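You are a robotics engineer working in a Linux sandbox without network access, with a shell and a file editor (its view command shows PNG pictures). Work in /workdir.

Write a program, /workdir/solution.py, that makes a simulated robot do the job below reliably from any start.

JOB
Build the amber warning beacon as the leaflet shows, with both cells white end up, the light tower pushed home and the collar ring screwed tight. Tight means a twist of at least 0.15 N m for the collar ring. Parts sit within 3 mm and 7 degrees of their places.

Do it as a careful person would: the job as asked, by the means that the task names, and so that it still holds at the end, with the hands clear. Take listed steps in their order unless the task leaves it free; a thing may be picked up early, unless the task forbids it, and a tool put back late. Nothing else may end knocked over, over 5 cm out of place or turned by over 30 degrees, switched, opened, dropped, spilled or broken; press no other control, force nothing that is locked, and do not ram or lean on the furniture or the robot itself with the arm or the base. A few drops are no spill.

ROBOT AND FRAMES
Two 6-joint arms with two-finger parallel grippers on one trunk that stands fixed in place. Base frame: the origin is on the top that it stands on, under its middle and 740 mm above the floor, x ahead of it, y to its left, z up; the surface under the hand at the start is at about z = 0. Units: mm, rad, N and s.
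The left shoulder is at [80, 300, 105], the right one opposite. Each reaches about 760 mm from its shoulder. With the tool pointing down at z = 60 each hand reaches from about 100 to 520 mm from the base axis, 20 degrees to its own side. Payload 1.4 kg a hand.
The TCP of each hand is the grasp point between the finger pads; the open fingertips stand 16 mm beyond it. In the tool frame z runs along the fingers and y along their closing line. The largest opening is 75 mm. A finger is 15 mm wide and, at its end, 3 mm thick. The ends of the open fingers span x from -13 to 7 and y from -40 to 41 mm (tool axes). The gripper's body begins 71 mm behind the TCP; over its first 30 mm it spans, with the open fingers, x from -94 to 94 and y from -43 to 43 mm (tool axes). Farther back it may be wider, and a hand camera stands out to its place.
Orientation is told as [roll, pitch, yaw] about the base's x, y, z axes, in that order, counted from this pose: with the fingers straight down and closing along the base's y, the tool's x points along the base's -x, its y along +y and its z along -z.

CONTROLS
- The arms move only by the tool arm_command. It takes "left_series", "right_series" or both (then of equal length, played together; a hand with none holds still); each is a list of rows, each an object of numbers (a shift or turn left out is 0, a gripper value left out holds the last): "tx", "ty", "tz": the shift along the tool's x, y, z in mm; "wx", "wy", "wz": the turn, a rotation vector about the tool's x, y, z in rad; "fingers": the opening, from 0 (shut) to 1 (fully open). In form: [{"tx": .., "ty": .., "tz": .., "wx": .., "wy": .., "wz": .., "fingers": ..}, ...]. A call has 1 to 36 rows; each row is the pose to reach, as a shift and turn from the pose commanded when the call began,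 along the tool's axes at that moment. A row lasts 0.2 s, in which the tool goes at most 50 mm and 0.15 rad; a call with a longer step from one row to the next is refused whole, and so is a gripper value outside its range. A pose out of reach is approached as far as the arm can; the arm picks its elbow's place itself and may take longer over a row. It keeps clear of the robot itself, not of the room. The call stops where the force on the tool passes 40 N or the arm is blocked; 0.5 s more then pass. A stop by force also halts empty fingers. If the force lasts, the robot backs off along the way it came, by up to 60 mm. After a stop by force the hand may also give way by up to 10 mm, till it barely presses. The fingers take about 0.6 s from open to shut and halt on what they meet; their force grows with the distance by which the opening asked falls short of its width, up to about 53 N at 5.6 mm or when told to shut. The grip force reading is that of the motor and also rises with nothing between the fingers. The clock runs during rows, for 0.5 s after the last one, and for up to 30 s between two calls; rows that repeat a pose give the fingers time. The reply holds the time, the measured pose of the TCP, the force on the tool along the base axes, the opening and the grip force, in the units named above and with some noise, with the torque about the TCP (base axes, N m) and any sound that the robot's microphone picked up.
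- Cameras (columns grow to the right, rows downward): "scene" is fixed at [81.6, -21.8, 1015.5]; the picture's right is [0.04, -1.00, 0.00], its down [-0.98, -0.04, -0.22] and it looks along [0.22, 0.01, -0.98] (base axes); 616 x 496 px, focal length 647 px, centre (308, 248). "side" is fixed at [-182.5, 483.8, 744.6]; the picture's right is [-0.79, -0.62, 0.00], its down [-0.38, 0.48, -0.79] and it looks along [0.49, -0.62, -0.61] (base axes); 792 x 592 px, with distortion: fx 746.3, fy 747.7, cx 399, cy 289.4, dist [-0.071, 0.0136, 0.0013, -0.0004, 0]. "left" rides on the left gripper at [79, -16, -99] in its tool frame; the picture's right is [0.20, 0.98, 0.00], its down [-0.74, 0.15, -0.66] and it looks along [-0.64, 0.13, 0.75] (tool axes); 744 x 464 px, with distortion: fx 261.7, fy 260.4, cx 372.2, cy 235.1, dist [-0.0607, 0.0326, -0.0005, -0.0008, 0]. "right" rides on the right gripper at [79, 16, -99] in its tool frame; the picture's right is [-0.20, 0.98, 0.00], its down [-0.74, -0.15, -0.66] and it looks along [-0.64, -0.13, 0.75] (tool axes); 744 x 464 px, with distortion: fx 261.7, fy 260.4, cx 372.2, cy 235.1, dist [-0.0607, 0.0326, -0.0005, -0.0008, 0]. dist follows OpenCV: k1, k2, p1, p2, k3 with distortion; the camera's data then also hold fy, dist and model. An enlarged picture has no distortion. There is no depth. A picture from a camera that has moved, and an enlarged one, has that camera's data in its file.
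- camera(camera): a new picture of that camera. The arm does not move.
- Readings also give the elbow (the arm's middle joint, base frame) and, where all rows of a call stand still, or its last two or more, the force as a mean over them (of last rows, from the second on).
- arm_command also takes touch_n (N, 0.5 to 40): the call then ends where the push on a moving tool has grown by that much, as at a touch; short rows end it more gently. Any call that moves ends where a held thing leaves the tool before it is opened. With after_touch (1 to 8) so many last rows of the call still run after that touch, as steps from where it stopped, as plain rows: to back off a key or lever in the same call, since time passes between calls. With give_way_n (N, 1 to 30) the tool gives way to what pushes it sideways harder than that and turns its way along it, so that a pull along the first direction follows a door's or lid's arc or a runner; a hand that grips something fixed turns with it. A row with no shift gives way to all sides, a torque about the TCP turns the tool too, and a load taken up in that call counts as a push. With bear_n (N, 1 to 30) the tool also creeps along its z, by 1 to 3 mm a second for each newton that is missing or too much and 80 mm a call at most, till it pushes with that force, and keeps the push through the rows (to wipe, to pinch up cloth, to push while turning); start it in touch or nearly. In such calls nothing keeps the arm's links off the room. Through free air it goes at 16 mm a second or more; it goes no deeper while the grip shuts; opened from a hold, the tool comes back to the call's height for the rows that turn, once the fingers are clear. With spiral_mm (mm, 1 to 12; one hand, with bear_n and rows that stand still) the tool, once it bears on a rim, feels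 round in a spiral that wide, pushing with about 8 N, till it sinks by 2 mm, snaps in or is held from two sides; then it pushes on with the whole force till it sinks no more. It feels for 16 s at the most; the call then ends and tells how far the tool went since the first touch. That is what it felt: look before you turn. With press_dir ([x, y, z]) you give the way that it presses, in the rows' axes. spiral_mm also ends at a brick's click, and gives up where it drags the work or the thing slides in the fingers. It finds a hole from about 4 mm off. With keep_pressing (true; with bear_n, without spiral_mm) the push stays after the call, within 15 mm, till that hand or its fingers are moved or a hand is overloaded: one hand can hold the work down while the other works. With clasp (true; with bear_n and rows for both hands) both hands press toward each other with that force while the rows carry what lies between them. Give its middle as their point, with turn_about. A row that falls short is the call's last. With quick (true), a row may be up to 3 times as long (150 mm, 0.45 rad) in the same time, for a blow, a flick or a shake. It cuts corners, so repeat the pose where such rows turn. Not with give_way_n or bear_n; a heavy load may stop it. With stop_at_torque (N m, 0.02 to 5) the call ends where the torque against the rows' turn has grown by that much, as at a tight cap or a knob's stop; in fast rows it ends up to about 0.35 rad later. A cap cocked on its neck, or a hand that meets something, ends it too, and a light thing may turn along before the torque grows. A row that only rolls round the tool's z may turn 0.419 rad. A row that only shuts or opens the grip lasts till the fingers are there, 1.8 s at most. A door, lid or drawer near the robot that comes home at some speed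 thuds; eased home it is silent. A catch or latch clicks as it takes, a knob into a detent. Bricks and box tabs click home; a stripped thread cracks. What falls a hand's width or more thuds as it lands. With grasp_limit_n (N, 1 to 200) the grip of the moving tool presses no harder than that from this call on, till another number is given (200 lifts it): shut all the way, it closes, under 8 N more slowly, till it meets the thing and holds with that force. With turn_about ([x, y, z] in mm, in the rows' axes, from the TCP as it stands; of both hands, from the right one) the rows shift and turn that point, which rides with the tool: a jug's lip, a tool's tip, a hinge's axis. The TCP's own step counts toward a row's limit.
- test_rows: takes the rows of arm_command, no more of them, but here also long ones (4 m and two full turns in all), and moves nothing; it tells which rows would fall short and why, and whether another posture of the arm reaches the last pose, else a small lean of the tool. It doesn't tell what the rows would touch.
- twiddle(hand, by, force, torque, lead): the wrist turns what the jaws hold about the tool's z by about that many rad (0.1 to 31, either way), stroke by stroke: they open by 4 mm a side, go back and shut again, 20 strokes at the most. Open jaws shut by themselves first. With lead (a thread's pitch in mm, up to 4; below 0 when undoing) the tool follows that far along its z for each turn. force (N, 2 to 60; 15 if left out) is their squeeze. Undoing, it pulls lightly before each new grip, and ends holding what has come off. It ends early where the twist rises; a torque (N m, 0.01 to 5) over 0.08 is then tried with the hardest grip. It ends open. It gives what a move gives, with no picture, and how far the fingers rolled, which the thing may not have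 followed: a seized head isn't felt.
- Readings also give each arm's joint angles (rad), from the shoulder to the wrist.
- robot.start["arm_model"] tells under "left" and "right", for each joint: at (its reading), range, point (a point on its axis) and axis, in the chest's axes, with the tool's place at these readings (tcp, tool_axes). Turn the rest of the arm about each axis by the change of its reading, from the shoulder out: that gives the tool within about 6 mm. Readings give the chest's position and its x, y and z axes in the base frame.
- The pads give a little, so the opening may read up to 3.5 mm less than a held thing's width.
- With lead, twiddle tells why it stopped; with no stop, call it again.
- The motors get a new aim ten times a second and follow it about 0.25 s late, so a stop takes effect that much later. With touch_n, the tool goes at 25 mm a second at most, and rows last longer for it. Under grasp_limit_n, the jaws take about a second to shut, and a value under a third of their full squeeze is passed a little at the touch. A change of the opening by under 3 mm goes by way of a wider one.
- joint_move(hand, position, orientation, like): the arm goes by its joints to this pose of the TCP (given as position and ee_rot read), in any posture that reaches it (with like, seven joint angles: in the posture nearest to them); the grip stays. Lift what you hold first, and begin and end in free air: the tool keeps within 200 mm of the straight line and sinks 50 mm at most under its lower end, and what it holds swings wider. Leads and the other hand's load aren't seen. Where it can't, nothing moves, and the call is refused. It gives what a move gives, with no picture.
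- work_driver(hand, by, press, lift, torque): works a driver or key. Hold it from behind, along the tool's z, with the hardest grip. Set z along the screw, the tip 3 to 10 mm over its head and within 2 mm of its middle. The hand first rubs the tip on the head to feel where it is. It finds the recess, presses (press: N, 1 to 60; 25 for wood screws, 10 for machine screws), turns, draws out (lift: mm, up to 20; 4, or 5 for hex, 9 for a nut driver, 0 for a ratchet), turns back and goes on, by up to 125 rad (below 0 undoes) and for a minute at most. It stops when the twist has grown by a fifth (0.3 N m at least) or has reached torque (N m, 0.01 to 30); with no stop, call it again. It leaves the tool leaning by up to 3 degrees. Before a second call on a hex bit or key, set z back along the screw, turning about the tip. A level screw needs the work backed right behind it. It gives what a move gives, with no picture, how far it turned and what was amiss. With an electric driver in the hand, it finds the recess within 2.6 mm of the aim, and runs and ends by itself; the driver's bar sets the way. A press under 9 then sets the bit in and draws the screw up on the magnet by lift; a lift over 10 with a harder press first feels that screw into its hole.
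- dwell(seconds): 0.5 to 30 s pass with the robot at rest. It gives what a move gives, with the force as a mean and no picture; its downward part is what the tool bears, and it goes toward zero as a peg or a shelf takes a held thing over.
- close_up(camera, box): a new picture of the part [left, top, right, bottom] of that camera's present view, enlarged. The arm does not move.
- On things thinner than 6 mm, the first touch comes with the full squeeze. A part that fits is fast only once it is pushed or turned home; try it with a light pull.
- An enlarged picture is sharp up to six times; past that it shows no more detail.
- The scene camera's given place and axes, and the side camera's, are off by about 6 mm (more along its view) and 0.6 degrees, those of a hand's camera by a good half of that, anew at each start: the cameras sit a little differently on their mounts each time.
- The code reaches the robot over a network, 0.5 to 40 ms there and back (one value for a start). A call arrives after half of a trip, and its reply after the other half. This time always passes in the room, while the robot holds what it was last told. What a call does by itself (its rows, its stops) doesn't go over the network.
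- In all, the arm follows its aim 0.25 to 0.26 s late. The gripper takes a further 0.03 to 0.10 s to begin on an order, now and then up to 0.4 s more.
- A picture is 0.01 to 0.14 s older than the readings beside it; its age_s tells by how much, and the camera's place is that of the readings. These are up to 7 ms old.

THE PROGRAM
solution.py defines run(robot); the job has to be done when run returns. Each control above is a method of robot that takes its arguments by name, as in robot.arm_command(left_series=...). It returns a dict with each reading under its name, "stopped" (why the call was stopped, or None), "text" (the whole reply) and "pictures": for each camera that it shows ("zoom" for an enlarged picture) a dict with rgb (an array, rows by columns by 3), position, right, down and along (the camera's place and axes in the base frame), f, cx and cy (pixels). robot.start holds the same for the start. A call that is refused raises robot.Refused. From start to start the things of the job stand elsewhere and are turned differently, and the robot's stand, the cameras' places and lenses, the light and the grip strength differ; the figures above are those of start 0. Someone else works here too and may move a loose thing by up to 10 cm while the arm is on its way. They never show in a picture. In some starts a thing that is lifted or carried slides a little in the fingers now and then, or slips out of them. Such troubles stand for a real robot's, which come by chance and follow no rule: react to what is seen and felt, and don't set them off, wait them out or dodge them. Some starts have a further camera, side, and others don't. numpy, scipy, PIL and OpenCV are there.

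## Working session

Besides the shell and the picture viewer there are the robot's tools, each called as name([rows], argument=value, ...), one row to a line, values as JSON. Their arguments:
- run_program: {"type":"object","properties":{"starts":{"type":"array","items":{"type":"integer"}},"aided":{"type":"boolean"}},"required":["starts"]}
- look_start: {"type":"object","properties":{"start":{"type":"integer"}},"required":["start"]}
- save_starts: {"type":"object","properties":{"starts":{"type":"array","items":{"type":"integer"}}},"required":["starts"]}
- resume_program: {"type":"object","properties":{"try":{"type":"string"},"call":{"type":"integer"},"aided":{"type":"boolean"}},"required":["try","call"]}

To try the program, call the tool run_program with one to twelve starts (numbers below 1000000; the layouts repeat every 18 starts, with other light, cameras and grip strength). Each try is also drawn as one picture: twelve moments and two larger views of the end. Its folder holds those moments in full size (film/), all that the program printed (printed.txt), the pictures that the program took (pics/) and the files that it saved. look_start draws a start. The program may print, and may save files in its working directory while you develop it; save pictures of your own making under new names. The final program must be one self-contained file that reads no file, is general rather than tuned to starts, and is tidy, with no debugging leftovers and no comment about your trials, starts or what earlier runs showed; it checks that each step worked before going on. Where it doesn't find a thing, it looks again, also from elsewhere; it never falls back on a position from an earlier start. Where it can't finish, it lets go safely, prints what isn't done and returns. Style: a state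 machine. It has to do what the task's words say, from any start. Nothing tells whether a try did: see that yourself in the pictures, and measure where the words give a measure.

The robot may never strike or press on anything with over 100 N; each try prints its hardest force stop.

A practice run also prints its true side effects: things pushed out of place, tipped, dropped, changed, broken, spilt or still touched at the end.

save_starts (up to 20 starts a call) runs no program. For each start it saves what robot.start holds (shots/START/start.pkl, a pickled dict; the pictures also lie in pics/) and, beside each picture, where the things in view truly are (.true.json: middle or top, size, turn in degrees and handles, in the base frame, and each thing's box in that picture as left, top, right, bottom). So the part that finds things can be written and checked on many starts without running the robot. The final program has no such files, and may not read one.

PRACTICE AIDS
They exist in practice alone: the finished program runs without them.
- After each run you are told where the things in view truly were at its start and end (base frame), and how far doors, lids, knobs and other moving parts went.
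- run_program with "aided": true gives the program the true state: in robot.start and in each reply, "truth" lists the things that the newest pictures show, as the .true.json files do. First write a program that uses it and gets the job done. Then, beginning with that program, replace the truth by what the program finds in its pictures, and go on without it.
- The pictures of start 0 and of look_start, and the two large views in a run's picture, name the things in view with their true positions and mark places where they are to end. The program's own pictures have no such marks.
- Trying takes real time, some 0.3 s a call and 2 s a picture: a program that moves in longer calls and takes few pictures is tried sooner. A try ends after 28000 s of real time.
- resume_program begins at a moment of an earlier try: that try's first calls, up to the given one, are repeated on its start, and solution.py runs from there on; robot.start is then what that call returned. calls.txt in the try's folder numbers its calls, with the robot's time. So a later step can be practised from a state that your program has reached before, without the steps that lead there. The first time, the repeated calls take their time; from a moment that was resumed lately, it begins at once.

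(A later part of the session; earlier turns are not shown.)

run_program(starts=[170,171,172,173,174,175,176,177,178,179,180,181])

```text
start 170: the program ran to its end; ended at 600 s after 428 calls; force stops 0; side effects: none; picture: runs/046_start170/film.png
truly, at the start (base frame, mm): beacon base middle [322.0, -202.0, 37.0], turned -96.0 degrees; blue cell middle [422.0, -50.0, 14.0], turned 58.0 degrees; blue cell middle [158.0, -158.0, 14.0], turned -119.0 degrees; round flasher board middle [138.0, -212.0, 6.0], turned 114.0 degrees; seal ring middle [285.0, -30.0, 27.0], turned 86.0 degrees; amber lens middle [330.0, -328.0, 31.0], turned -13.0 degrees; light tower middle [238.0, -151.0, 7.0], turned -151.0 degrees; collar ring middle [147.0, -47.0, 10.0], turned 50.0 degrees; flasher board middle [416.0, 264.0, 21.0], turned -90.0 degrees; flasher board middle [372.0, 264.0, 21.0], turned -90.0 degrees; red lens middle [388.0, 360.0, 22.0], turned -94.0 degrees; parts holder middle [393.0, 240.0, 10.0], turned -90.0 degrees; flasher board middle [416.0, 216.0, 21.0], turned -90.0 degrees; flasher board middle [372.0, 216.0, 21.0], turned -90.0 degrees; speaker middle [273.0, 240.0, 9.0], turned 90.0 degrees; light bar base middle [273.0, 405.0, 16.0], turned -90.0 degrees
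truly, at the end (base frame, mm): beacon base middle [324.0, -158.0, 37.0], turned 158.0 degrees; blue cell middle [333.0, -162.0, 52.0], turned 41.0 degrees; blue cell middle [316.0, -155.0, 52.0], turned -116.0 degrees; round flasher board middle [325.0, -158.0, 72.0], turned -22.0 degrees; seal ring middle [324.0, -158.0, 48.0], turned 48.0 degrees; amber lens middle [325.0, -158.0, 81.0], turned 5.0 degrees; light tower middle [325.0, -158.0, 86.0], turned 158.0 degrees; collar ring middle [324.0, -158.0, 46.0], turned -15.0 degrees; light bar base middle [273.0, 405.0, 16.0], turned -90.0 degrees; parts holder middle [322.0, -32.0, 15.0], turned -94.0 degrees; speaker middle [273.0, 240.0, 9.0], turned 90.0 degrees; red lens middle [388.0, 360.0, 22.0], turned -94.0 degrees; flasher board middle [372.0, 264.0, 21.0], turned -90.0 degrees; flasher board middle [372.0, 216.0, 21.0], turned -90.0 degrees; flasher board middle [416.0, 264.0, 21.0], turned -90.0 degrees; parts holder middle [393.0, 240.0, 10.0], turned -90.0 degrees
fetch: the right arm did not get there: it fell short
The beacon is built.

start 171: the program ran to its end; ended at 788 s after 538 calls; force stops 0; side effects: none; picture: runs/046_start171/film.png
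truly, at the start (base frame, mm): beacon base middle [317.0, -138.0, 37.0], turned -111.0 degrees; blue cell middle [264.0, 166.0, 14.0], turned 144.0 degrees; blue cell middle [341.0, -36.0, 14.0], turned 137.0 degrees; round flasher board middle [438.0, -81.0, 6.0], turned 163.0 degrees; seal ring middle [278.0, 51.0, 27.0], turned 86.0 degrees; amber lens middle [133.0, -66.0, 31.0], turned -124.0 degrees; light tower middle [177.0, 40.0, 7.0], turned -35.0 degrees; collar ring middle [364.0, -303.0, 10.0], turned 18.0 degrees; flasher board middle [416.0, 314.0, 21.0], turned -90.0 degrees; flasher board middle [372.0, 314.0, 21.0], turned -90.0 degrees; flasher board middle [416.0, 266.0, 21.0], turned -90.0 degrees; flasher board middle [372.0, 266.0, 21.0], turned -90.0 degrees; parts holder middle [393.0, 290.0, 10.0], turned -90.0 degrees; red lens middle [388.0, 410.0, 22.0], turned -94.0 degrees; speaker middle [273.0, 290.0, 9.0], turned 90.0 degrees; light bar base middle [273.0, 455.0, 16.0], turned -90.0 degrees
truly, at the end (base frame, mm): beacon base middle [276.0, -190.0, 37.0], turned 120.0 degrees; blue cell middle [281.0, -198.0, 52.0], turned 60.0 degrees; round flasher board middle [276.0, -191.0, 72.0], turned 120.0 degrees; seal ring middle [276.0, -190.0, 48.0], turned -65.0 degrees; amber lens middle [276.0, -190.0, 81.0], turned 131.0 degrees; light tower middle [276.0, -191.0, 86.0], turned -60.0 degrees; collar ring middle [276.0, -190.0, 46.0], turned -30.0 degrees; light bar base middle [273.0, 455.0, 16.0], turned -90.0 degrees; speaker middle [273.0, 290.0, 9.0], turned 90.0 degrees; flasher board middle [372.0, 314.0, 21.0], turned -90.0 degrees; red lens middle [388.0, 410.0, 22.0], turned -94.0 degrees; parts holder middle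 [316.0, 48.0, 15.0], turned -94.0 degrees; flasher board middle [372.0, 266.0, 21.0], turned -90.0 degrees; parts holder middle [393.0, 290.0, 10.0], turned -90.0 degrees; flasher board middle [416.0, 314.0, 21.0], turned -90.0 degrees; flasher board middle [416.0, 266.0, 21.0], turned -90.0 degrees
fit: the right arm did not get there: stopped in row 21 (right hand): the held thing left the tool; the commanded pose is now the measured one
measure: the tower is not where it was expected
The beacon is built.

start 172: the program ran to its end; ended at 733 s after 496 calls; force stops 0; side effects: none; picture: runs/046_start172/film.png
truly, at the start (base frame, mm): beacon base middle [203.0, -420.0, 37.0], turned 20.0 degrees; blue cell middle [363.0, -70.0, 14.0], turned -124.0 degrees; blue cell middle [228.0, -169.0, 14.0], turned -173.0 degrees; round flasher board middle [380.0, -324.0, 6.0], turned 123.0 degrees; seal ring middle [304.0, -168.0, 27.0], turned 61.0 degrees; amber lens middle [302.0, -306.0, 31.0], turned 14.0 degrees; light tower middle [339.0, -447.0, 7.0], turned -161.0 degrees; collar ring middle [410.0, -428.0, 10.0], turned -65.0 degrees; red lens middle [388.0, 260.0, 22.0], turned -94.0 degrees; light bar base middle [273.0, 305.0, 16.0], turned -90.0 degrees; flasher board middle [416.0, 164.0, 21.0], turned -90.0 degrees; flasher board middle [372.0, 164.0, 21.0], turned -90.0 degrees; parts holder middle [338.0, -187.0, 15.0], turned -119.0 degrees; parts holder middle [393.0, 140.0, 10.0], turned -90.0 degrees; flasher board middle [416.0, 116.0, 21.0], turned -90.0 degrees; flasher board middle [372.0, 116.0, 21.0], turned -90.0 degrees
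truly, at the end (base frame, mm): beacon base middle [201.0, -425.0, 37.0], turned -92.0 degrees; blue cell middle [201.0, -434.0, 52.0], turned 123.0 degrees; blue cell middle [202.0, -416.0, 52.0], turned 119.0 degrees; round flasher board middle [201.0, -424.0, 72.0], turned 88.0 degrees; seal ring middle [201.0, -425.0, 48.0], turned -14.0 degrees; amber lens middle [201.0, -425.0, 81.0], turned -50.0 degrees; light tower middle [201.0, -424.0, 86.0], turned 88.0 degrees; collar ring middle [201.0, -425.0, 46.0], turned -127.0 degrees; light bar base middle [273.0, 305.0, 16.0], turned -90.0 degrees; parts holder middle [338.0, -186.0, 15.0], turned -119.0 degrees; red lens middle [388.0, 260.0, 22.0], turned -94.0 degrees; speaker middle [273.0, 140.0, 9.0], turned 90.0 degrees; flasher board middle [372.0, 116.0, 21.0], turned -90.0 degrees; flasher board middle [372.0, 164.0, 21.0], turned -90.0 degrees; flasher board middle [416.0, 116.0, 21.0], turned -90.0 degrees; parts holder middle [393.0, 140.0, 10.0], turned -90.0 degrees
The beacon is built.

start 173: the program ran to its end; ended at 748 s after 515 calls; force stops 0; side effects: none; picture: runs/046_start173/film.png
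truly, at the start (base frame, mm): beacon base middle [189.0, 53.0, 37.0], turned -11.0 degrees; blue cell middle [436.0, 44.0, 8.0], turned -112.0 degrees; blue cell middle [233.0, -125.0, 14.0], turned -174.0 degrees; round flasher board middle [169.0, -106.0, 6.0], turned -167.0 degrees; seal ring middle [299.0, 57.0, 27.0], turned 69.0 degrees; amber lens middle [446.0, -80.0, 31.0], turned 43.0 degrees; light tower middle [349.0, -134.0, 7.0], turned -100.0 degrees; collar ring middle [340.0, -247.0, 10.0], turned -135.0 degrees; flasher board middle [416.0, 314.0, 21.0], turned -90.0 degrees; flasher board middle [372.0, 314.0, 21.0], turned -90.0 degrees; flasher board middle [416.0, 266.0, 21.0], turned -90.0 degrees; flasher board middle [372.0, 266.0, 21.0], turned -90.0 degrees; parts holder middle [393.0, 290.0, 10.0], turned -90.0 degrees; red lens middle [388.0, 410.0, 22.0], turned -94.0 degrees; speaker middle [273.0, 290.0, 9.0], turned 90.0 degrees; light bar base middle [273.0, 455.0, 16.0], turned -90.0 degrees
truly, at the end (base frame, mm): beacon base middle [250.0, -35.0, 37.0], turned -37.0 degrees; blue cell middle [257.0, -40.0, 52.0], turned 39.0 degrees; blue cell middle [243.0, -30.0, 52.0], turned -178.0 degrees; round flasher board middle [251.0, -36.0, 72.0], turned 143.0 degrees; seal ring middle [250.0, -35.0, 48.0], turned -43.0 degrees; amber lens middle [250.0, -36.0, 81.0], turned 25.0 degrees; light tower middle [252.0, -36.0, 86.0], turned 143.0 degrees; collar ring middle [250.0, -35.0, 46.0], turned -165.0 degrees; light bar base middle [273.0, 455.0, 16.0], turned -90.0 degrees; speaker middle [273.0, 290.0, 9.0], turned 90.0 degrees; flasher board middle [372.0, 314.0, 21.0], turned -90.0 degrees; red lens middle [388.0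, 410.0, 22.0], turned -94.0 degrees; parts holder middle [334.0, 43.0, 15.0], turned -111.0 degrees; flasher board middle [372.0, 266.0, 21.0], turned -90.0 degrees; parts holder middle [393.0, 290.0, 10.0], turned -90.0 degrees; flasher board middle [416.0, 314.0, 21.0], turned -90.0 degrees
The beacon is built.

start 174: the program ran to its end; ended at 691 s after 498 calls; force stops 0; side effects: none; picture: runs/046_start174/film.png
truly, at the start (base frame, mm): beacon base middle [117.0, -79.0, 37.0], turned 169.0 degrees; blue cell middle [458.0, 19.0, 14.0], turned 76.0 degrees; blue cell middle [446.0, -56.0, 14.0], turned -100.0 degrees; round flasher board middle [414.0, -193.0, 6.0], turned -147.0 degrees; seal ring middle [301.0, -13.0, 27.0], turned 58.0 degrees; amber lens middle [339.0, -240.0, 31.0], turned 75.0 degrees; light tower middle [304.0, -339.0, 7.0], turned 45.0 degrees; collar ring middle [209.0, -226.0, 10.0], turned -74.0 degrees; red lens middle [388.0, 310.0, 22.0], turned -94.0 degrees; flasher board middle [416.0, 214.0, 21.0], turned -90.0 degrees; flasher board middle [372.0, 214.0, 21.0], turned -90.0 degrees; parts holder middle [393.0, 190.0, 10.0], turned -90.0 degrees; flasher board middle [416.0, 166.0, 21.0], turned -90.0 degrees; flasher board middle [372.0, 166.0, 21.0], turned -90.0 degrees; light bar base middle [273.0, 355.0, 16.0], turned -90.0 degrees; speaker middle [273.0, 190.0, 9.0], turned 90.0 degrees
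truly, at the end (base frame, mm): beacon base middle [247.0, -120.0, 37.0], turned 176.0 degrees; blue cell middle [238.0, -120.0, 52.0], turned 70.0 degrees; blue cell middle [256.0, -121.0, 52.0], turned -19.0 degrees; round flasher board middle [247.0, -121.0, 72.0], turned -4.0 degrees; seal ring middle [247.0, -121.0, 48.0], turned 39.0 degrees; amber lens middle [247.0, -120.0, 81.0], turned 98.0 degrees; light tower middle [247.0, -121.0, 86.0], turned 176.0 degrees; collar ring middle [247.0, -120.0, 46.0], turned -54.0 degrees; light bar base middle [273.0, 355.0, 16.0], turned -90.0 degrees; red lens middle [388.0, 310.0, 22.0], turned -94.0 degrees; speaker middle [273.0, 190.0, 9.0], turned 90.0 degrees; flasher board middle [372.0, 214.0, 21.0], turned -90.0 degrees; flasher board middle [416.0, 214.0, 21.0], turned -90.0 degrees; flasher board middle [372.0, 166.0, 21.0], turned -90.0 degrees; parts holder middle [393.0, 190.0, 10.0], turned -90.0 degrees; flasher board middle [416.0, 166.0, 21.0], turned -90.0 degrees
The beacon is built.

start 175: the program ran to its end; ended at 666 s after 487 calls; force stops 0; side effects: none; picture: runs/046_start175/film.png
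truly, at the start (base frame, mm): beacon base middle [246.0, -72.0, 37.0], turned -15.0 degrees; blue cell middle [241.0, 163.0, 14.0], turned -128.0 degrees; blue cell middle [70.0, 50.0, 14.0], turned -46.0 degrees; round flasher board middle [349.0, -51.0, 6.0], turned -165.0 degrees; seal ring middle [219.0, 54.0, 27.0], turned 93.0 degrees; amber lens middle [94.0, -39.0, 31.0], turned 94.0 degrees; light tower middle [152.0, -189.0, 7.0], turned 21.0 degrees; collar ring middle [268.0, -207.0, 10.0], turned 127.0 degrees; flasher board middle [316.0, 314.0, 21.0], turned -90.0 degrees; flasher board middle [316.0, 266.0, 21.0], turned -90.0 degrees; parts holder middle [293.0, 290.0, 10.0], turned -90.0 degrees; flasher board middle [272.0, 314.0, 21.0], turned -90.0 degrees; flasher board middle [272.0, 266.0, 21.0], turned -90.0 degrees; red lens middle [288.0, 410.0, 22.0], turned -94.0 degrees; leaflet middle [517.0, 455.0, 133.0], turned -90.0 degrees; leaflet middle [517.0, -118.0, 133.0], turned -90.0 degrees
truly, at the end (base frame, mm): beacon base middle [261.0, -104.0, 37.0], turned -125.0 degrees; blue cell middle [256.0, -112.0, 52.0], turned -177.0 degrees; blue cell middle [267.0, -97.0, 52.0], turned -20.0 degrees; round flasher board middle [261.0, -104.0, 72.0], turned 55.0 degrees; seal ring middle [262.0, -104.0, 48.0], turned 101.0 degrees; amber lens middle [262.0, -104.0, 81.0], turned 92.0 degrees; light tower middle [262.0, -104.0, 86.0], turned 55.0 degrees; collar ring middle [261.0, -104.0, 46.0], turned 128.0 degrees; red lens middle [288.0, 410.0, 22.0], turned -94.0 degrees; flasher board middle [272.0, 314.0, 21.0], turned -90.0 degrees; light bar base middle [173.0, 455.0, 16.0], turned -90.0 degrees; speaker middle [173.0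, 290.0, 9.0], turned 90.0 degrees; flasher board middle [316.0, 314.0, 21.0], turned -90.0 degrees; flasher board middle [272.0, 266.0, 21.0], turned -90.0 degrees; parts holder middle [293.0, 290.0, 10.0], turned -90.0 degrees; flasher board middle [316.0, 266.0, 21.0], turned -90.0 degrees
fetch: the right arm did not get there: it fell short
The beacon is built.

start 176: the program ran to its end; ended at 731 s after 522 calls; force stops 0; side effects: none; picture: runs/046_start176/film.png
truly, at the start (base frame, mm): beacon base middle [180.0, -46.0, 37.0], turned -17.0 degrees; blue cell middle [241.0, 136.0, 14.0], turned -138.0 degrees; blue cell middle [112.0, -105.0, 14.0], turned 39.0 degrees; round flasher board middle [274.0, -252.0, 6.0], turned 29.0 degrees; seal ring middle [295.0, 59.0, 27.0], turned 86.0 degrees; amber lens middle [285.0, -97.0, 31.0], turned 45.0 degrees; light tower middle [211.0, -145.0, 7.0], turned 119.0 degrees; collar ring middle [302.0, -324.0, 10.0], turned 94.0 degrees; flasher board middle [416.0, 314.0, 21.0], turned -90.0 degrees; flasher board middle [416.0, 266.0, 21.0], turned -90.0 degrees; flasher board middle [372.0, 314.0, 21.0], turned -90.0 degrees; flasher board middle [372.0, 266.0, 21.0], turned -90.0 degrees; parts holder middle [393.0, 290.0, 10.0], turned -90.0 degrees; red lens middle [388.0, 410.0, 22.0], turned -94.0 degrees; speaker middle [273.0, 290.0, 9.0], turned 90.0 degrees; leaflet middle [528.0, -152.0, 133.0], turned -90.0 degrees
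truly, at the end (base frame, mm): beacon base middle [217.0, -60.0, 37.0], turned -11.0 degrees; blue cell middle [226.0, -62.0, 52.0], turned -95.0 degrees; blue cell middle [208.0, -58.0, 52.0], turned -16.0 degrees; round flasher board middle [217.0, -60.0, 72.0], turned 171.0 degrees; seal ring middle [217.0, -60.0, 48.0], turned 143.0 degrees; amber lens middle [217.0, -60.0, 81.0], turned 35.0 degrees; light tower middle [217.0, -60.0, 86.0], turned 171.0 degrees; collar ring middle [217.0, -60.0, 46.0], turned 116.0 degrees; light bar base middle [273.0, 455.0, 16.0], turned -90.0 degrees; speaker middle [273.0, 290.0, 9.0], turned 90.0 degrees; flasher board middle [372.0, 314.0, 21.0], turned -90.0 degrees; red lens middle [388.0, 410.0, 22.0], turned -94.0 degrees; flasher board middle [372.0, 266.0, 21.0], turned -90.0 degrees; parts holder middle [393.0, 290.0, 10.0], turned -90.0 degrees; flasher board middle [416.0, 314.0, 21.0], turned -90.0 degrees; flasher board middle [416.0, 266.0, 21.0], turned -90.0 degrees
unseat: the seal has not come off its boss
The beacon is built.

start 177: the program ran to its end; ended at 988 s after 1114 calls; force stops 0; side effects: none; picture: runs/046_start177/film.png
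truly, at the start (base frame, mm): beacon base middle [379.0, -192.0, 37.0], turned -159.0 degrees; blue cell middle [216.0, -198.0, 14.0], turned 101.0 degrees; blue cell middle [406.0, -298.0, 14.0], turned 81.0 degrees; round flasher board middle [228.0, -321.0, 6.0], turned 79.0 degrees; seal ring middle [302.0, -61.0, 27.0], turned 89.0 degrees; amber lens middle [93.0, -119.0, 31.0], turned -28.0 degrees; light tower middle [237.0, -254.0, 7.0], turned -122.0 degrees; collar ring middle [332.0, -364.0, 10.0], turned -103.0 degrees; red lens middle [388.0, 310.0, 22.0], turned -94.0 degrees; flasher board middle [416.0, 214.0, 21.0], turned -90.0 degrees; flasher board middle [372.0, 214.0, 21.0], turned -90.0 degrees; parts holder middle [393.0, 190.0, 10.0], turned -90.0 degrees; flasher board middle [416.0, 166.0, 21.0], turned -90.0 degrees; flasher board middle [372.0, 166.0, 21.0], turned -90.0 degrees; light bar base middle [273.0, 355.0, 16.0], turned -90.0 degrees; speaker middle [273.0, 190.0, 9.0], turned 90.0 degrees
truly, at the end (base frame, mm): beacon base middle [296.0, -209.0, 37.0], turned 171.0 degrees; blue cell middle [304.0, -211.0, 52.0], turned 107.0 degrees; blue cell middle [287.0, -208.0, 52.0], turned -156.0 degrees; round flasher board middle [297.0, -209.0, 72.0], turned 171.0 degrees; seal ring middle [296.0, -209.0, 48.0], turned 7.0 degrees; amber lens middle [170.0, -62.0, 31.0], turned -105.0 degrees; light tower middle [297.0, -209.0, 86.0], turned 171.0 degrees; collar ring middle [332.0, -364.0, 10.0], turned -103.0 degrees; light bar base middle [273.0, 355.0, 16.0], turned -90.0 degrees; parts holder middle [340.0, -62.0, 15.0], turned -91.0 degrees; red lens middle [388.0, 310.0, 22.0], turned -94.0 degrees; speaker middle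 [273.0, 190.0, 9.0], turned 90.0 degrees; flasher board middle [372.0, 214.0, 21.0], turned -90.0 degrees; flasher board middle [416.0, 214.0, 21.0], turned -90.0 degrees; flasher board middle [372.0, 166.0, 21.0], turned -90.0 degrees; parts holder middle [393.0, 190.0, 10.0], turned -90.0 degrees
measure: the base is not where it was expected
fit: the right arm did not get there: stopped in row 18 (right hand): the held thing left the tool; the commanded pose is now the measured one
fit: the right arm did not get there: stopped in row 10 (right hand): the held thing left the tool; the commanded pose is now the measured one
measure: the lens is not where it was expected
measure: the lens is not where it was expected
search: the lens is nowhere to be seen
measure: the lens is not where it was expected
search: the lens is nowhere to be seen
measure: the lens is not where it was expected
search: the lens is nowhere to be seen
measure: the lens is not where it was expected
search: the lens is nowhere to be seen
measure: the lens is not where it was expected
search: the lens is nowhere to be seen
Not done: fitting the lens, fitting the collar, tightening the collar

start 178: the program ran to its end; ended at 1003 s after 768 calls; force stops 0; side effects: none; picture: runs/046_start178/film.png
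truly, at the start (base frame, mm): beacon base middle [252.0, -111.0, 37.0], turned -102.0 degrees; blue cell middle [335.0, 82.0, 8.0], turned -8.0 degrees; blue cell middle [340.0, -141.0, 14.0], turned -78.0 degrees; round flasher board middle [250.0, -210.0, 6.0], turned 80.0 degrees; seal ring middle [223.0, 40.0, 27.0], turned 78.0 degrees; amber lens middle [446.0, -78.0, 31.0], turned 156.0 degrees; light tower middle [220.0, -295.0, 7.0], turned -95.0 degrees; collar ring middle [440.0, -202.0, 10.0], turned -113.0 degrees; flasher board middle [416.0, 264.0, 21.0], turned -90.0 degrees; flasher board middle [372.0, 264.0, 21.0], turned -90.0 degrees; red lens middle [388.0, 360.0, 22.0], turned -94.0 degrees; parts holder middle [393.0, 240.0, 10.0], turned -90.0 degrees; flasher board middle [416.0, 216.0, 21.0], turned -90.0 degrees; flasher board middle [372.0, 216.0, 21.0], turned -90.0 degrees; speaker middle [273.0, 240.0, 9.0], turned 90.0 degrees; light bar base middle [273.0, 405.0, 16.0], turned -90.0 degrees
truly, at the end (base frame, mm): beacon base middle [254.0, -113.0, 37.0], turned -126.0 degrees; blue cell middle [259.0, -106.0, 52.0], turned 71.0 degrees; blue cell middle [248.0, -121.0, 52.0], turned -125.0 degrees; round flasher board middle [254.0, -112.0, 72.0], turned 54.0 degrees; seal ring middle [254.0, -113.0, 48.0], turned 85.0 degrees; amber lens middle [254.0, -113.0, 81.0], turned 123.0 degrees; light tower middle [255.0, -111.0, 86.0], turned 54.0 degrees; collar ring middle [254.0, -113.0, 46.0], turned -178.0 degrees; light bar base middle [273.0, 405.0, 16.0], turned -90.0 degrees; speaker middle [273.0, 240.0, 9.0], turned 90.0 degrees; red lens middle [388.0, 360.0, 22.0], turned -94.0 degrees; flasher board middle [372.0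, 264.0, 21.0], turned -90.0 degrees; flasher board middle [372.0, 216.0, 21.0], turned -90.0 degrees; flasher board middle [416.0, 264.0, 21.0], turned -90.0 degrees; parts holder middle [393.0, 240.0, 10.0], turned -90.0 degrees; flasher board middle [416.0, 216.0, 21.0], turned -90.0 degrees
check: the tower does not sit in its place
The beacon is built.

start 179: the program ran to its end; ended at 623 s after 460 calls; force stops 0; side effects: none; picture: runs/046_start179/film.png
truly, at the start (base frame, mm): beacon base middle [159.0, -75.0, 37.0], turned 41.0 degrees; blue cell middle [337.0, 121.0, 14.0], turned -29.0 degrees; blue cell middle [302.0, -81.0, 14.0], turned 11.0 degrees; round flasher board middle [129.0, -171.0, 6.0], turned 140.0 degrees; seal ring middle [178.0, 57.0, 27.0], turned 102.0 degrees; amber lens middle [284.0, -286.0, 31.0], turned -70.0 degrees; light tower middle [378.0, -113.0, 7.0], turned 8.0 degrees; collar ring middle [303.0, -153.0, 10.0], turned 117.0 degrees; flasher board middle [366.0, 314.0, 21.0], turned -90.0 degrees; flasher board middle [366.0, 266.0, 21.0], turned -90.0 degrees; parts holder middle [343.0, 290.0, 10.0], turned -90.0 degrees; flasher board middle [322.0, 314.0, 21.0], turned -90.0 degrees; flasher board middle [322.0, 266.0, 21.0], turned -90.0 degrees; red lens middle [338.0, 410.0, 22.0], turned -94.0 degrees; leaflet middle [547.0, -203.0, 133.0], turned -89.0 degrees; speaker middle [223.0, 290.0, 9.0], turned 90.0 degrees
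truly, at the end (base frame, mm): beacon base middle [199.0, -129.0, 37.0], turned 20.0 degrees; blue cell middle [207.0, -126.0, 52.0], turned -40.0 degrees; blue cell middle [190.0, -132.0, 52.0], turned 67.0 degrees; round flasher board middle [198.0, -129.0, 72.0], turned -159.0 degrees; seal ring middle [199.0, -129.0, 48.0], turned 73.0 degrees; amber lens middle [199.0, -129.0, 81.0], turned -35.0 degrees; light tower middle [199.0, -129.0, 86.0], turned -159.0 degrees; collar ring middle [199.0, -129.0, 46.0], turned 109.0 degrees; light bar base middle [223.0, 455.0, 16.0], turned -90.0 degrees; speaker middle [223.0, 290.0, 9.0], turned 90.0 degrees; red lens middle [338.0, 410.0, 22.0], turned -94.0 degrees; flasher board middle [322.0, 314.0, 21.0], turned -90.0 degrees; flasher board middle [322.0, 266.0, 21.0], turned -90.0 degrees; flasher board middle [366.0, 314.0, 21.0], turned -90.0 degrees; parts holder middle [343.0, 290.0, 10.0], turned -90.0 degrees; flasher board middle [366.0, 266.0, 21.0], turned -90.0 degrees
fetch: the board is not where it was expected
The beacon is built.

start 180: the program ran to its end; ended at 651 s after 489 calls; force stops 0; side effects: none; picture: runs/046_start180/film.png
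truly, at the start (base frame, mm): beacon base middle [424.0, -110.0, 37.0], turned 5.0 degrees; blue cell middle [445.0, -30.0, 14.0], turned -137.0 degrees; blue cell middle [162.0, -1.0, 14.0], turned 59.0 degrees; round flasher board middle [424.0, 112.0, 6.0], turned -21.0 degrees; seal ring middle [268.0, 46.0, 27.0], turned 92.0 degrees; amber lens middle [313.0, -100.0, 31.0], turned 10.0 degrees; light tower middle [394.0, -206.0, 7.0], turned 144.0 degrees; collar ring middle [260.0, -204.0, 10.0], turned -178.0 degrees; flasher board middle [416.0, 314.0, 21.0], turned -90.0 degrees; flasher board middle [372.0, 314.0, 21.0], turned -90.0 degrees; flasher board middle [416.0, 266.0, 21.0], turned -90.0 degrees; flasher board middle [372.0, 266.0, 21.0], turned -90.0 degrees; parts holder middle [393.0, 290.0, 10.0], turned -90.0 degrees; red lens middle [388.0, 410.0, 22.0], turned -94.0 degrees; speaker middle [273.0, 290.0, 9.0], turned 90.0 degrees; light bar base middle [273.0, 455.0, 16.0], turned -90.0 degrees
truly, at the end (base frame, mm): beacon base middle [424.0, -114.0, 37.0], turned -30.0 degrees; blue cell middle [431.0, -119.0, 52.0], turned -145.0 degrees; blue cell middle [416.0, -110.0, 52.0], turned -128.0 degrees; round flasher board middle [424.0, -114.0, 72.0], turned -30.0 degrees; amber lens middle [424.0, -114.0, 81.0], turned -32.0 degrees; light tower middle [424.0, -114.0, 86.0], turned 150.0 degrees; collar ring middle [424.0, -114.0, 46.0], turned 131.0 degrees; light bar base middle [273.0, 455.0, 16.0], turned -90.0 degrees; speaker middle [273.0, 290.0, 9.0], turned 90.0 degrees; flasher board middle [372.0, 314.0, 21.0], turned -90.0 degrees; red lens middle [388.0, 410.0, 22.0], turned -94.0 degrees; parts holder middle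 [306.0, 47.0, 15.0], turned -88.0 degrees; flasher board middle [372.0, 266.0, 21.0], turned -90.0 degrees; parts holder middle [393.0, 290.0, 10.0], turned -90.0 degrees; flasher board middle [416.0, 314.0, 21.0], turned -90.0 degrees; flasher board middle [416.0, 266.0, 21.0], turned -90.0 degrees
measure: the cell is not where it was expected
settle: a pose is out of the right arm's reach
The beacon is built.

start 181: the program ran to its end; ended at 904 s after 630 calls; force stops 0; side effects: none; picture: runs/046_start181/film.png
truly, at the start (base frame, mm): beacon base middle [350.0, -79.0, 37.0], turned -96.0 degrees; blue cell middle [337.0, 73.0, 14.0], turned 13.0 degrees; blue cell middle [76.0, -56.0, 14.0], turned 52.0 degrees; round flasher board middle [205.0, -156.0, 6.0], turned 84.0 degrees; seal ring middle [187.0, -19.0, 27.0], turned 90.0 degrees; amber lens middle [351.0, -281.0, 31.0], turned 155.0 degrees; light tower middle [138.0, -224.0, 7.0], turned 155.0 degrees; collar ring middle [196.0, -319.0, 10.0], turned -163.0 degrees; flasher board middle [316.0, 264.0, 21.0], turned -90.0 degrees; flasher board middle [316.0, 216.0, 21.0], turned -90.0 degrees; red lens middle [288.0, 360.0, 22.0], turned -94.0 degrees; parts holder middle [293.0, 240.0, 10.0], turned -90.0 degrees; leaflet middle [517.0, 405.0, 133.0], turned -90.0 degrees; flasher board middle [272.0, 264.0, 21.0], turned -90.0 degrees; flasher board middle [272.0, 216.0, 21.0], turned -90.0 degrees; leaflet middle [525.0, -171.0, 133.0], turned -91.0 degrees
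truly, at the end (base frame, mm): beacon base middle [285.0, -210.0, 37.0], turned -164.0 degrees; blue cell middle [294.0, -208.0, 52.0], turned -50.0 degrees; blue cell middle [276.0, -213.0, 52.0], turned -119.0 degrees; round flasher board middle [284.0, -210.0, 72.0], turned 16.0 degrees; seal ring middle [284.0, -210.0, 48.0], turned -102.0 degrees; amber lens middle [284.0, -210.0, 81.0], turned 36.0 degrees; light tower middle [284.0, -210.0, 86.0], turned 16.0 degrees; collar ring middle [285.0, -210.0, 46.0], turned 113.0 degrees; light bar base middle [173.0, 405.0, 16.0], turned -90.0 degrees; red lens middle [288.0, 360.0, 22.0], turned -94.0 degrees; parts holder middle [225.0, -19.0, 15.0], turned -90.0 degrees; flasher board middle [272.0, 264.0, 21.0], turned -90.0 degrees; speaker middle [173.0, 240.0, 9.0], turned 90.0 degrees; flasher board middle [316.0, 264.0, 21.0], turned -90.0 degrees; parts holder middle [293.0, 240.0, 10.0], turned -90.0 degrees; flasher board middle [272.0, 216.0, 21.0], turned -90.0 degrees
fetch: the right arm did not get there: it fell short
fetch: the right hand did not get there: it fell short
fetch: the tower is not where it was expected
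fetch: the tower is not where it was expected
fetch: the tower is not where it was expected
fetch: the left arm did not get there: it fell short
The beacon is built.
```

```bash
cd /workdir && cp -r src src_v046; cat sm.sh; ./sm.sh 046 220 14; ls runs/046_start177/my | wc -l
```

```text
#!/bin/bash
# sm.sh run: setbacks and ends of all starts of a run
for d in $(ls -d runs/$1_start* | sort -t t -k3 -n); do k=${d##*start}; echo "--- $k (layout $((k%18))) $(tail -1 $d/log.txt | cut -c1-60) $(grep -o 'tighten => .\{5\}' $d/log.txt | tail -1) $(tail -1 $d/printed.txt | cut -c1-70)"; grep 'SETBACK\|Error' $d/log.txt | sed 's/!! SETBACK//; s/ < g:[0-9]*//g' | cut -c1-${2:-150} | head -${3:-8}; done
--- 170 (layout 8) [428 600s] END cpu 169 tighten => 0.365 The beacon is built.
[125 215s]  fetch the right arm did not get there: it fell short | sweep:778 < travel:1125 < surround:1872 < pick:1888
--- 171 (layout 9) [538 788s] END cpu 263 tighten => 0.433 The beacon is built.
[165 262s]  fit the right arm did not get there: stopped in row 21 (right hand): the held thing left the tool; the commanded pose is now the measured one | sweep:778 < travel:1125 < insert:1993
[173 283s]  measure the tower is not where it was expected | inspect:1856 < measure:2267
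--- 172 (layout 10) [496 733s] END cpu 306 tighten => 0.478 The beacon is built.
--- 173 (layout 11) [515 748s] END cpu 244 tighten => 0.415 The beacon is built.
--- 174 (layout 12) [498 691s] END cpu 215 tighten => 0.409 The beacon is built.
--- 175 (layout 13) [487 666s] END cpu 195 tighten => 0.381 The beacon is built.
[181 267s]  fetch the right arm did not get there: it fell short | sweep:778 < travel:1125 < surround:1872 < pick:1888
--- 176 (layout 14) [522 731s] END cpu 201 tighten => 0.397 The beacon is built.
[234 346s]  unseat the seal has not come off its boss | unseat:1914 < unseat:2290
--- 177 (layout 15) [1114 988s] END cpu 521  Not done: fitting the lens, fitting the collar, tightening the collar
[25 56s]  measure the base is not where it was expected | inspect:1856 < measure:2267
[197 292s]  fit the right arm did not get there: stopped in row 18 (right hand): the held thing left the tool; the commanded pose is now the measured one | sweep:778 < travel:1125 < insert:1993
[310 437s]  fit the right arm did not get there: stopped in row 10 (right hand): the held thing left the tool; the commanded pose is now the measured one | sweep:778 < travel:1125 < insert:1993
[318 449s]  measure the lens is not where it was expected | inspect:1856 < measure:2267
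[390 505s]  measure the lens is not where it was expected | inspect:1856 < measure:2267
[461 541s]  search the lens is nowhere to be seen | search:2258
[538 600s]  measure the lens is not where it was expected | inspect:1856 < measure:2267
[609 636s]  search the lens is nowhere to be seen | search:2258
[684 696s]  measure the lens is not where it was expected | inspect:1856 < measure:2267
[755 732s]  search the lens is nowhere to be seen | search:2258
[831 793s]  measure the lens is not where it was expected | inspect:1856 < measure:2267
[899 829s]  search the lens is nowhere to be seen | search:2258
[975 892s]  measure the lens is not where it was expected | inspect:1856 < measure:2267
[1043 931s]  search the lens is nowhere to be seen | search:2258
--- 178 (layout 16) [768 1003s] END cpu 327 tighten => 0.354 The beacon is built.
[421 576s]  check the tower does not sit in its place | check:2364
--- 179 (layout 17) [460 623s] END cpu 176 tighten => 0.400 The beacon is built.
[140 212s]  fetch the board is not where it was expected | pick:1894 < carry_out:2315 < fetch:2304
--- 180 (layout 0) [489 650s] END cpu 180 tighten => 0.333 The beacon is built.
[31 67s]  measure the cell is not where it was expected | inspect:1856 < measure:2267
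[284 388s]  settle a pose is out of the right arm's reach | travel:1119 < straddle:2077 < centre_seal:2088
--- 181 (layout 1) [630 904s] END cpu 243 tighten => 0.402 The beacon is built.
[103 193s]  fetch the right arm did not get there: it fell short | sweep:778 < travel:1125 < surround:1872 < pick:1888
[109 199s]  fetch the right hand did not get there: it fell short | glide:808 < surround:1881 < pick:1888
[184 293s]  fetch the tower is not where it was expected | must_see:1834 < calibrate:1864 < carry_out:2311
[192 319s]  fetch the tower is not where it was expected | must_see:1834 < calibrate:1864 < carry_out:2311
[200 344s]  fetch the tower is not where it was expected | must_see:1834 < calibrate:1864 < carry_out:2311
[209 377s]  fetch the left arm did not get there: it fell short | sweep:778 < travel:1125 < surround:1872 < pick:1888
113
```

View /workdir/runs/046_start177/film.png

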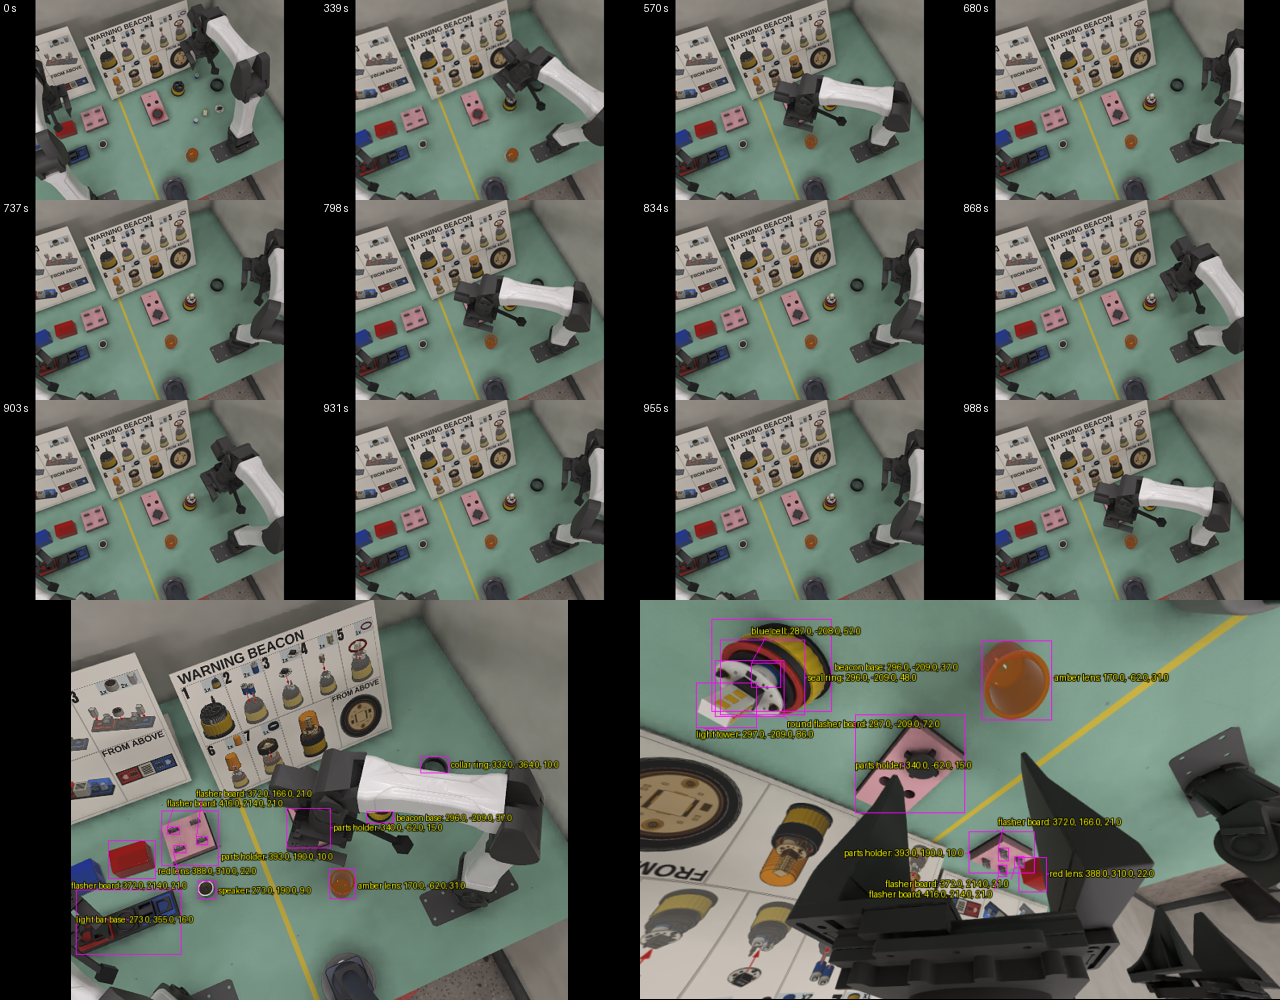

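```bash
cd /workdir && awk -F'[][ ]' '$2>=188 && $2<=215' runs/046_start177/log.txt | cut -c1-230; echo ...; awk -F'[][ ]' '$2>=300 && $2<=320' runs/046_start177/log.txt | cut -c1-230; echo; awk -F'[][ ]' '$2>=160 && $2<=176' runs/046_start171/log.txt | cut -c1-230
```

```text
[188 281s]    arm r 1  F [-0.3, 1.3, 0.8] T [0.0, 0.02, -0.03] w 28.5 0.0  
[189 282s]    arm r 1  F [0.5, -0.2, 0.8] T [-0.01, -0.04, -0.04] w 28.5 0.2  
[190 282s]    arm r 1  F [-0.3, -0.5, 1.1] T [-0.03, 0.0, 0.02] w 28.5 0.1  
[191 283s]    arm r 1  F [0.2, 0.1, 0.6] T [0.01, -0.01, 0.03] w 28.5 0.1  
[192 283s] look tower q 0.78 n 62 moved [-0.3   0.57  0.12] [-0.2 -0.6  0.2] sd [1.5 1.5 1.5] -> [ 241.8 -257.6    6.8] yaw -121.4 tilt 90.6
[193 285s]    arm r 2  F [0.0, -0.1, 2.0] T [0.06, 0.01, 0.0] w 17.6 0.1  
[194 286s]    arm r 1 {'grasp_limit_n': 30} F [-1.0, -1.2, 1.0] T [0.02, -0.03, 0.03] w 12.1 27.7  
[195 287s]    arm r 4  F [-0.4, 0.1, -0.9] T [0.02, -0.04, 0.0] w 12.1 27.0  
[196 287s] look tower q 0.78 n 43 moved [ 1.79 -1.02 -0.12] [-0.2 -1.7  0.9] sd [2.2 1.4 2.5] -> [ 241.6 -258.4   28.2] yaw -121.0 tilt 91.6
[196 287s] STATE 196 fit
[196 287s] == FIT tower
[196 287s] INSERT right tower 3
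[197 292s]    arm r 25  F [-0.2, 0.0, -0.7] T [0.0, 0.01, -0.04] w 0.0 0.1 stopped in row 18 (right hand): the held thing left the tool; the commanded pose is now the measured one heard: thud | stopped in row 18 (right hand): the 
[197 292s] !! SETBACK fit the right arm did not get there: stopped in row 18 (right hand): the held thing left the tool; the commanded pose is now the measured one | sweep:778 < travel:1125 < insert:1993 < g:2497
[197 292s] == RECOVER tower
[198 293s]    arm r 2  F [-1.3, -0.8, 0.0] T [0.0, -0.04, -0.01] w 17.2 0.0  
[199 294s]    arm r 1 {'grasp_limit_n': 200} F [-0.7, -1.0, 0.1] T [0.0, 0.01, -0.01] w 17.2 0.0  
[199 294s] == MEASURE tower
[199 294s] INSPECT tower
[200 297s]    arm r 13  F [0.2, 0.3, -0.3] T [0.01, -0.01, 0.01] w 74.5 0.1  
[201 297s] look tower q 0.87 n 136 moved [-2.79  5.39  0.41] [-0.2  0.5  9. ] sd [12.1 12.1  1.5] -> [ 236.7 -198.     7.1] yaw -154.1 tilt 90.0
[201 297s] look tower q 0.78 n 121 moved [-2.8   5.39  0.43] [-0.2  0.5  8.9] sd [12.1 12.1  1.5] -> [ 236.6 -198.     7.1] yaw -64.1 tilt 90.0
[201 297s] STATE 201 fetch
[201 297s] == FETCH tower
[201 297s] DIRECT tower
[201 297s] direct => (np.float64(1.82), ('right', [0, -24], 'skew 0', 3, False)) cpu 0.6
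[201 297s] PICK right tower 
[202 305s]    arm r 18  F [-0.5, -0.8, -0.1] T [0.01, 0.04, -0.03] w 29.6 0.0  
[203 305s] look tower q 0.87 n 72 moved [-0.31  0.33  0.26] [-0.2 -0.   0.1] sd [1.7 1.7 1.5] -> [ 236.5 -197.7    6.9] yaw -154.5 tilt 90.2
[204 306s]    arm r 2  F [-1.1, 0.7, 0.9] T [-0.05, 0.03, -0.02] w 29.6 0.1  
[205 306s] look tower q 0.91 n 72 moved [-0.09  0.41 -0.07] [-0.2 -0.  -0.1] sd [1.5 1.6 1.5] -> [ 236.6 -197.5    6.6] yaw -154.7 tilt 90.2
[206 307s]    arm r 2  F [-0.1, -1.0, -0.7] T [-0.01, -0.01, 0.03] w 29.6 0.1  
[207 307s] look tower q 0.91 n 72 moved [-0.98  0.5  -0.28] [-0.2 -0.   0.2] sd [1.5 1.5 1.4] -> [ 235.7 -197.4    6.4] yaw -154.4 tilt 90.2
[208 309s]    arm r 2  F [0.6, -0.1, 0.1] T [0.01, 0.0, 0.0] w 17.6 0.1  
[209 310s]    arm r 1 {'grasp_limit_n': 30} F [0.4, 0.2, 0.4] T [-0.04, -0.02, -0.03] w 12.1 27.8  
[210 311s]    arm r 4  F [-0.2, -0.4, 0.5] T [0.03, -0.01, 0.01] w 12.1 27.9  
[211 311s] look tower q 0.72 n 41 moved [ 0.54 -1.2   0.27] [-2.  -0.9 -0. ] sd [1.2 2.3 2.5] -> [ 236.6 -198.9   29.1] yaw -153.7 tilt 92.5
[211 311s] STATE 211 fit
[211 311s] == FIT tower
[211 311s] INSERT right tower 3
[212 317s]    arm r 25  F [-0.4, 0.7, 0.8] T [-0.06, 0.02, 0.04] w 12.1 27.3  
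[212 317s] ALIGN right tower 22 1.5
[213 317s] look base q 0.62 n 15 moved [-0.97 -1.3   0.52] [-0.1  0.3 -0. ] sd [2.3 2.1 1.8] -> [ 293.7 -211.4    0.5] yaw 171.1 tilt 0.3
[213 317s] look board q 1.00 n 33 moved [0.82 0.05 0.19] [ 0.3  0.2 -0.2] sd [1. 1. 2.] -> [ 294.9 -211.2   66.7] yaw 170.9 tilt 0.5
[213 317s] look tower q 0.72 n 41 moved [ 0.4   1.51 -0.67] [ 0.2 -0.7 -0.1] sd [0.7 2.5 2.5] -> [ 295.8 -207.   100.7] yaw 171.3 tilt 0.4
[213 317s]   off tower away 3.59 side -1.11 h 23.74 [0.8 0.1 0.5]
[214 319s]    arm r 1  F [-0.7, -0.1, 0.0] T [0.02, 0.02, 0.02] w 12.1 27.6  
[215 319s] look base q 0.71 n 17 moved [-0.48 -0.21  0.23] [-0.1  0.3  0.4] sd [1.8 1.6 1.7] -> [ 294.  -210.5    0.2] yaw 171.5 tilt 0.4
[215 319s] look board q 0.71 n 17 moved [ 0.33 -0.35 -0.28] [ 0.3  0.3 -0.4] sd [1. 1. 2.] -> [ 294.7 -210.6   66. ] yaw 171.1 tilt 0.6
[215 319s] look tower q 0.72 n 41 moved [ 0.02  0.53 -1.3 ] [-1.2 -0.4 -0.1] sd [0.7 2.5 2.5] -> [ 295.9 -210.1   99.6] yaw 170.8 tilt 0.7
[215 319s]   off tower away -0.08 side -1.03 h 23.34 [ 0.4  0.2 -0.2]
...
[300 426s]    arm r 11  F [-0.7, 0.8, 1.1] T [0.0, 0.0, 0.04] w 64.0 0.0  
[301 426s] look lens q 0.86 n 109 moved [ 1.25 -0.32 -0.64] [-0.6  0.5 -0. ] sd [1.7 1.7 1.6] -> [  93.9 -118.6   -0.7] yaw -2.6 tilt 0.7
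[302 428s]    arm r 4  F [-0.3, -0.1, -0.7] T [-0.01, 0.0, -0.03] w 64.0 0.0  
[303 428s] look lens q 0.83 n 106 moved [-0.06 -0.43 -0.49] [-0.6  0.6 -0. ] sd [1.5 1.5 1.5] -> [  93.2 -118.8   -0.5] yaw -8.2 tilt 0.8
[304 429s]    arm r 2  F [0.5, 0.4, 0.3] T [0.0, -0.02, 0.04] w 64.0 0.0  
[305 429s] look lens q 0.83 n 107 moved [-0.15 -0.31 -0.22] [-0.4  0.7 -0. ] sd [1.5 1.5 1.5] -> [  93.  -118.7   -0.3] yaw -7.8 tilt 0.8
[306 431s]    arm r 2  F [-0.5, -0.8, 0.9] T [-0.01, 0.0, 0.0] w 49.1 0.1  
[307 432s]    arm r 1 {'grasp_limit_n': 15} F [-0.1, 0.9, 2.1] T [0.0, 0.01, 0.04] w 43.3 14.2  
[308 434s]    arm r 7  F [0.0, 0.6, -1.1] T [0.01, 0.0, 0.0] w 43.3 13.8  
[309 434s] look lens q 0.89 n 93 moved [ 1.9   1.05 -0.05] [ 1.2 -2.7  0. ] sd [2.  1.6 2.5] -> [  94.  -117.9   47.4] yaw -7.9 tilt 2.3
[309 434s] STATE 309 fit
[309 434s] == FIT lens
[309 434s] INSERT right lens 0
[310 437s]    arm r 15  F [0.3, -1.1, 0.3] T [0.02, -0.03, 0.0] w 25.7 0.1 stopped in row 10 (right hand): the held thing left the tool; the commanded pose is now the measured one heard: thud | stopped in row 10 (right hand): the 
[310 437s] !! SETBACK fit the right arm did not get there: stopped in row 10 (right hand): the held thing left the tool; the commanded pose is now the measured one | sweep:778 < travel:1125 < insert:1993 < g:2497
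[310 437s] == RECOVER lens
[311 438s]    arm r 2  F [0.0, -0.1, -0.5] T [0.0, 0.02, 0.04] w 47.6 0.2  
[312 439s]    arm r 1 {'grasp_limit_n': 200} F [0.5, 0.5, 0.9] T [0.02, -0.01, 0.01] w 47.6 0.1  
[312 439s] == MEASURE lens
[312 439s] INSPECT lens
[313 440s]    arm r 5  F [0.4, 0.1, 0.3] T [-0.02, -0.01, 0.02] w 74.9 0.0  
[314 440s] look lens q 0.06 n 7 moved [-6.73 26.46 -0.  ] [ 0. -0. -0.] sd [12.2 12.2  1.5] -> [181.8 -98.9  -0. ] yaw -15.2 tilt 0.0
[315 444s]    arm r 12  F [0.6, 0.5, 1.1] T [-0.02, -0.01, 0.01] w 74.9 0.0  
[316 444s] look lens q 0.09 n 12 moved [22.91 18.57  0.14] [-0. -0. -0.] sd [12.5 12.5  1.6] -> [ 211.4 -106.8    0.1] yaw -15.2 tilt 0.0
[317 449s]    arm r 23  F [0.2, -0.4, 0.2] T [-0.01, -0.02, 0.01] w 74.9 0.1  
[318 449s] look lens q 0.15 n 20 moved [-13.21  25.65  -0.23] [ 0.  -0.3  0. ] sd [13.3 13.3  1.8] -> [175.3 -99.7  -0.2] yaw -15.2 tilt 0.3
[318 449s] !! SETBACK measure the lens is not where it was expected | inspect:1856 < g:2497 < measure:2267 < g:2547
[318 449s] == RECOVER lens
[318 449s] STATE 318 search
[318 449s] == SEARCH lens

[160 252s] look tower q 0.76 n 60 moved [ 0.84  0.06 -0.45] [ 0.1 -0.2  0. ] sd [1.5 1.6 1.5] -> [178.1  50.4   6.1] yaw -34.4 tilt 90.2
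[161 254s]    arm r 2  F [-0.7, -0.1, -0.3] T [0.02, 0.0, 0.01] w 17.0 0.1  
[162 255s]    arm r 1 {'grasp_limit_n': 30} F [-0.6, -0.1, 0.7] T [-0.01, 0.02, 0.01] w 12.2 27.7  
[163 256s]    arm r 4  F [0.4, 0.7, -1.0] T [0.01, 0.02, -0.04] w 12.2 27.8  
[164 256s] look tower q 0.65 n 35 moved [ 1.52  1.71 -0.62] [ 1.2 -0.7  0.7] sd [1.5 2.1 2.5] -> [179.4  52.4  29. ] yaw -33.7 tilt 91.1
[164 256s] look tower q 0.62 n 33 moved [-0.09  0.27  0.07] [1.  0.9 0.8] sd [4. 4. 4.] -> [179.3  52.7  29.1] yaw -34.2 tilt 91.5
[164 256s] STATE 164 fit
[164 256s] == FIT tower
[164 256s] INSERT right tower 3
[165 262s]    arm r 33  F [0.3, 0.4, -0.2] T [0.02, 0.02, -0.02] w 0.0 0.3 stopped in row 21 (right hand): the held thing left the tool; the commanded pose is now the measured one heard: thud | stopped in row 21 (right hand): the 
[165 262s] !! SETBACK fit the right arm did not get there: stopped in row 21 (right hand): the held thing left the tool; the commanded pose is now the measured one | sweep:778 < travel:1125 < insert:1993 < g:2497
[165 262s] == RECOVER tower
[166 263s]    arm r 2  F [0.0, -0.5, -0.7] T [0.02, -0.02, 0.0] w 17.0 0.0  
[167 264s]    arm r 1 {'grasp_limit_n': 200} F [0.3, 0.3, -1.4] T [-0.01, -0.01, 0.01] w 17.0 0.0  
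[167 264s] == MEASURE tower
[167 264s] INSPECT tower
[168 268s]    arm r 17  F [0.0, -0.8, -0.4] T [0.0, 0.01, 0.0] w 74.8 0.1  
[169 268s] look tower q 0.10 n 9 moved [ 19.29 -19.92  -0.  ] [-0. -0. 58.] sd [12.1 12.1  1.5] -> [ 255.4 -142.1    6.6] yaw -66.2 tilt 90.0
[169 268s] look tower q 0.10 n 9 moved [ 19.29 -19.92  -0.  ] [-0. -0. 58.] sd [12.1 12.1  1.5] -> [ 255.4 -142.1    6.6] yaw 23.8 tilt 90.0
[170 276s]    arm r 23  F [-0.5, 0.8, 0.2] T [0.0, 0.03, 0.0] w 74.8 0.1  
[171 276s] look tower q 0.11 n 14 moved [ 26.71 -15.98  -0.  ] [  0.    0.  117.2] sd [12.5 12.5  1.6] -> [ 263.5 -130.7    6.6] yaw 51.0 tilt 90.0
[171 276s] look tower q 0.11 n 14 moved [ 26.71 -15.98  -0.  ] [  0.    0.  117.2] sd [12.5 12.5  1.6] -> [ 263.5 -130.7    6.6] yaw 141.0 tilt 90.0
[172 283s]    arm r 22  F [-0.4, 0.5, 0.1] T [0.01, 0.03, -0.03] w 74.8 0.1  
[173 283s] look tower q 0.08 n 2 moved [ 23.92 -33.14   0.03] [ -0.    0.  127.9] sd [13.3 13.2  1.8] -> [ 259.6 -155.8    6.7] yaw -1.1 tilt 90.0
[173 283s] look tower q 0.11 n 3 moved [ 23.87 -32.34   0.02] [  0.    0.  111.2] sd [13.3 13.2  1.8] -> [ 259.6 -155.     6.7] yaw 72.2 tilt 90.0
[173 283s] !! SETBACK measure the tower is not where it was expected | inspect:1856 < g:2497 < measure:2267 < g:2547
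[173 283s] == RECOVER tower
[173 283s] STATE 173 search
[173 283s] == SEARCH tower
```

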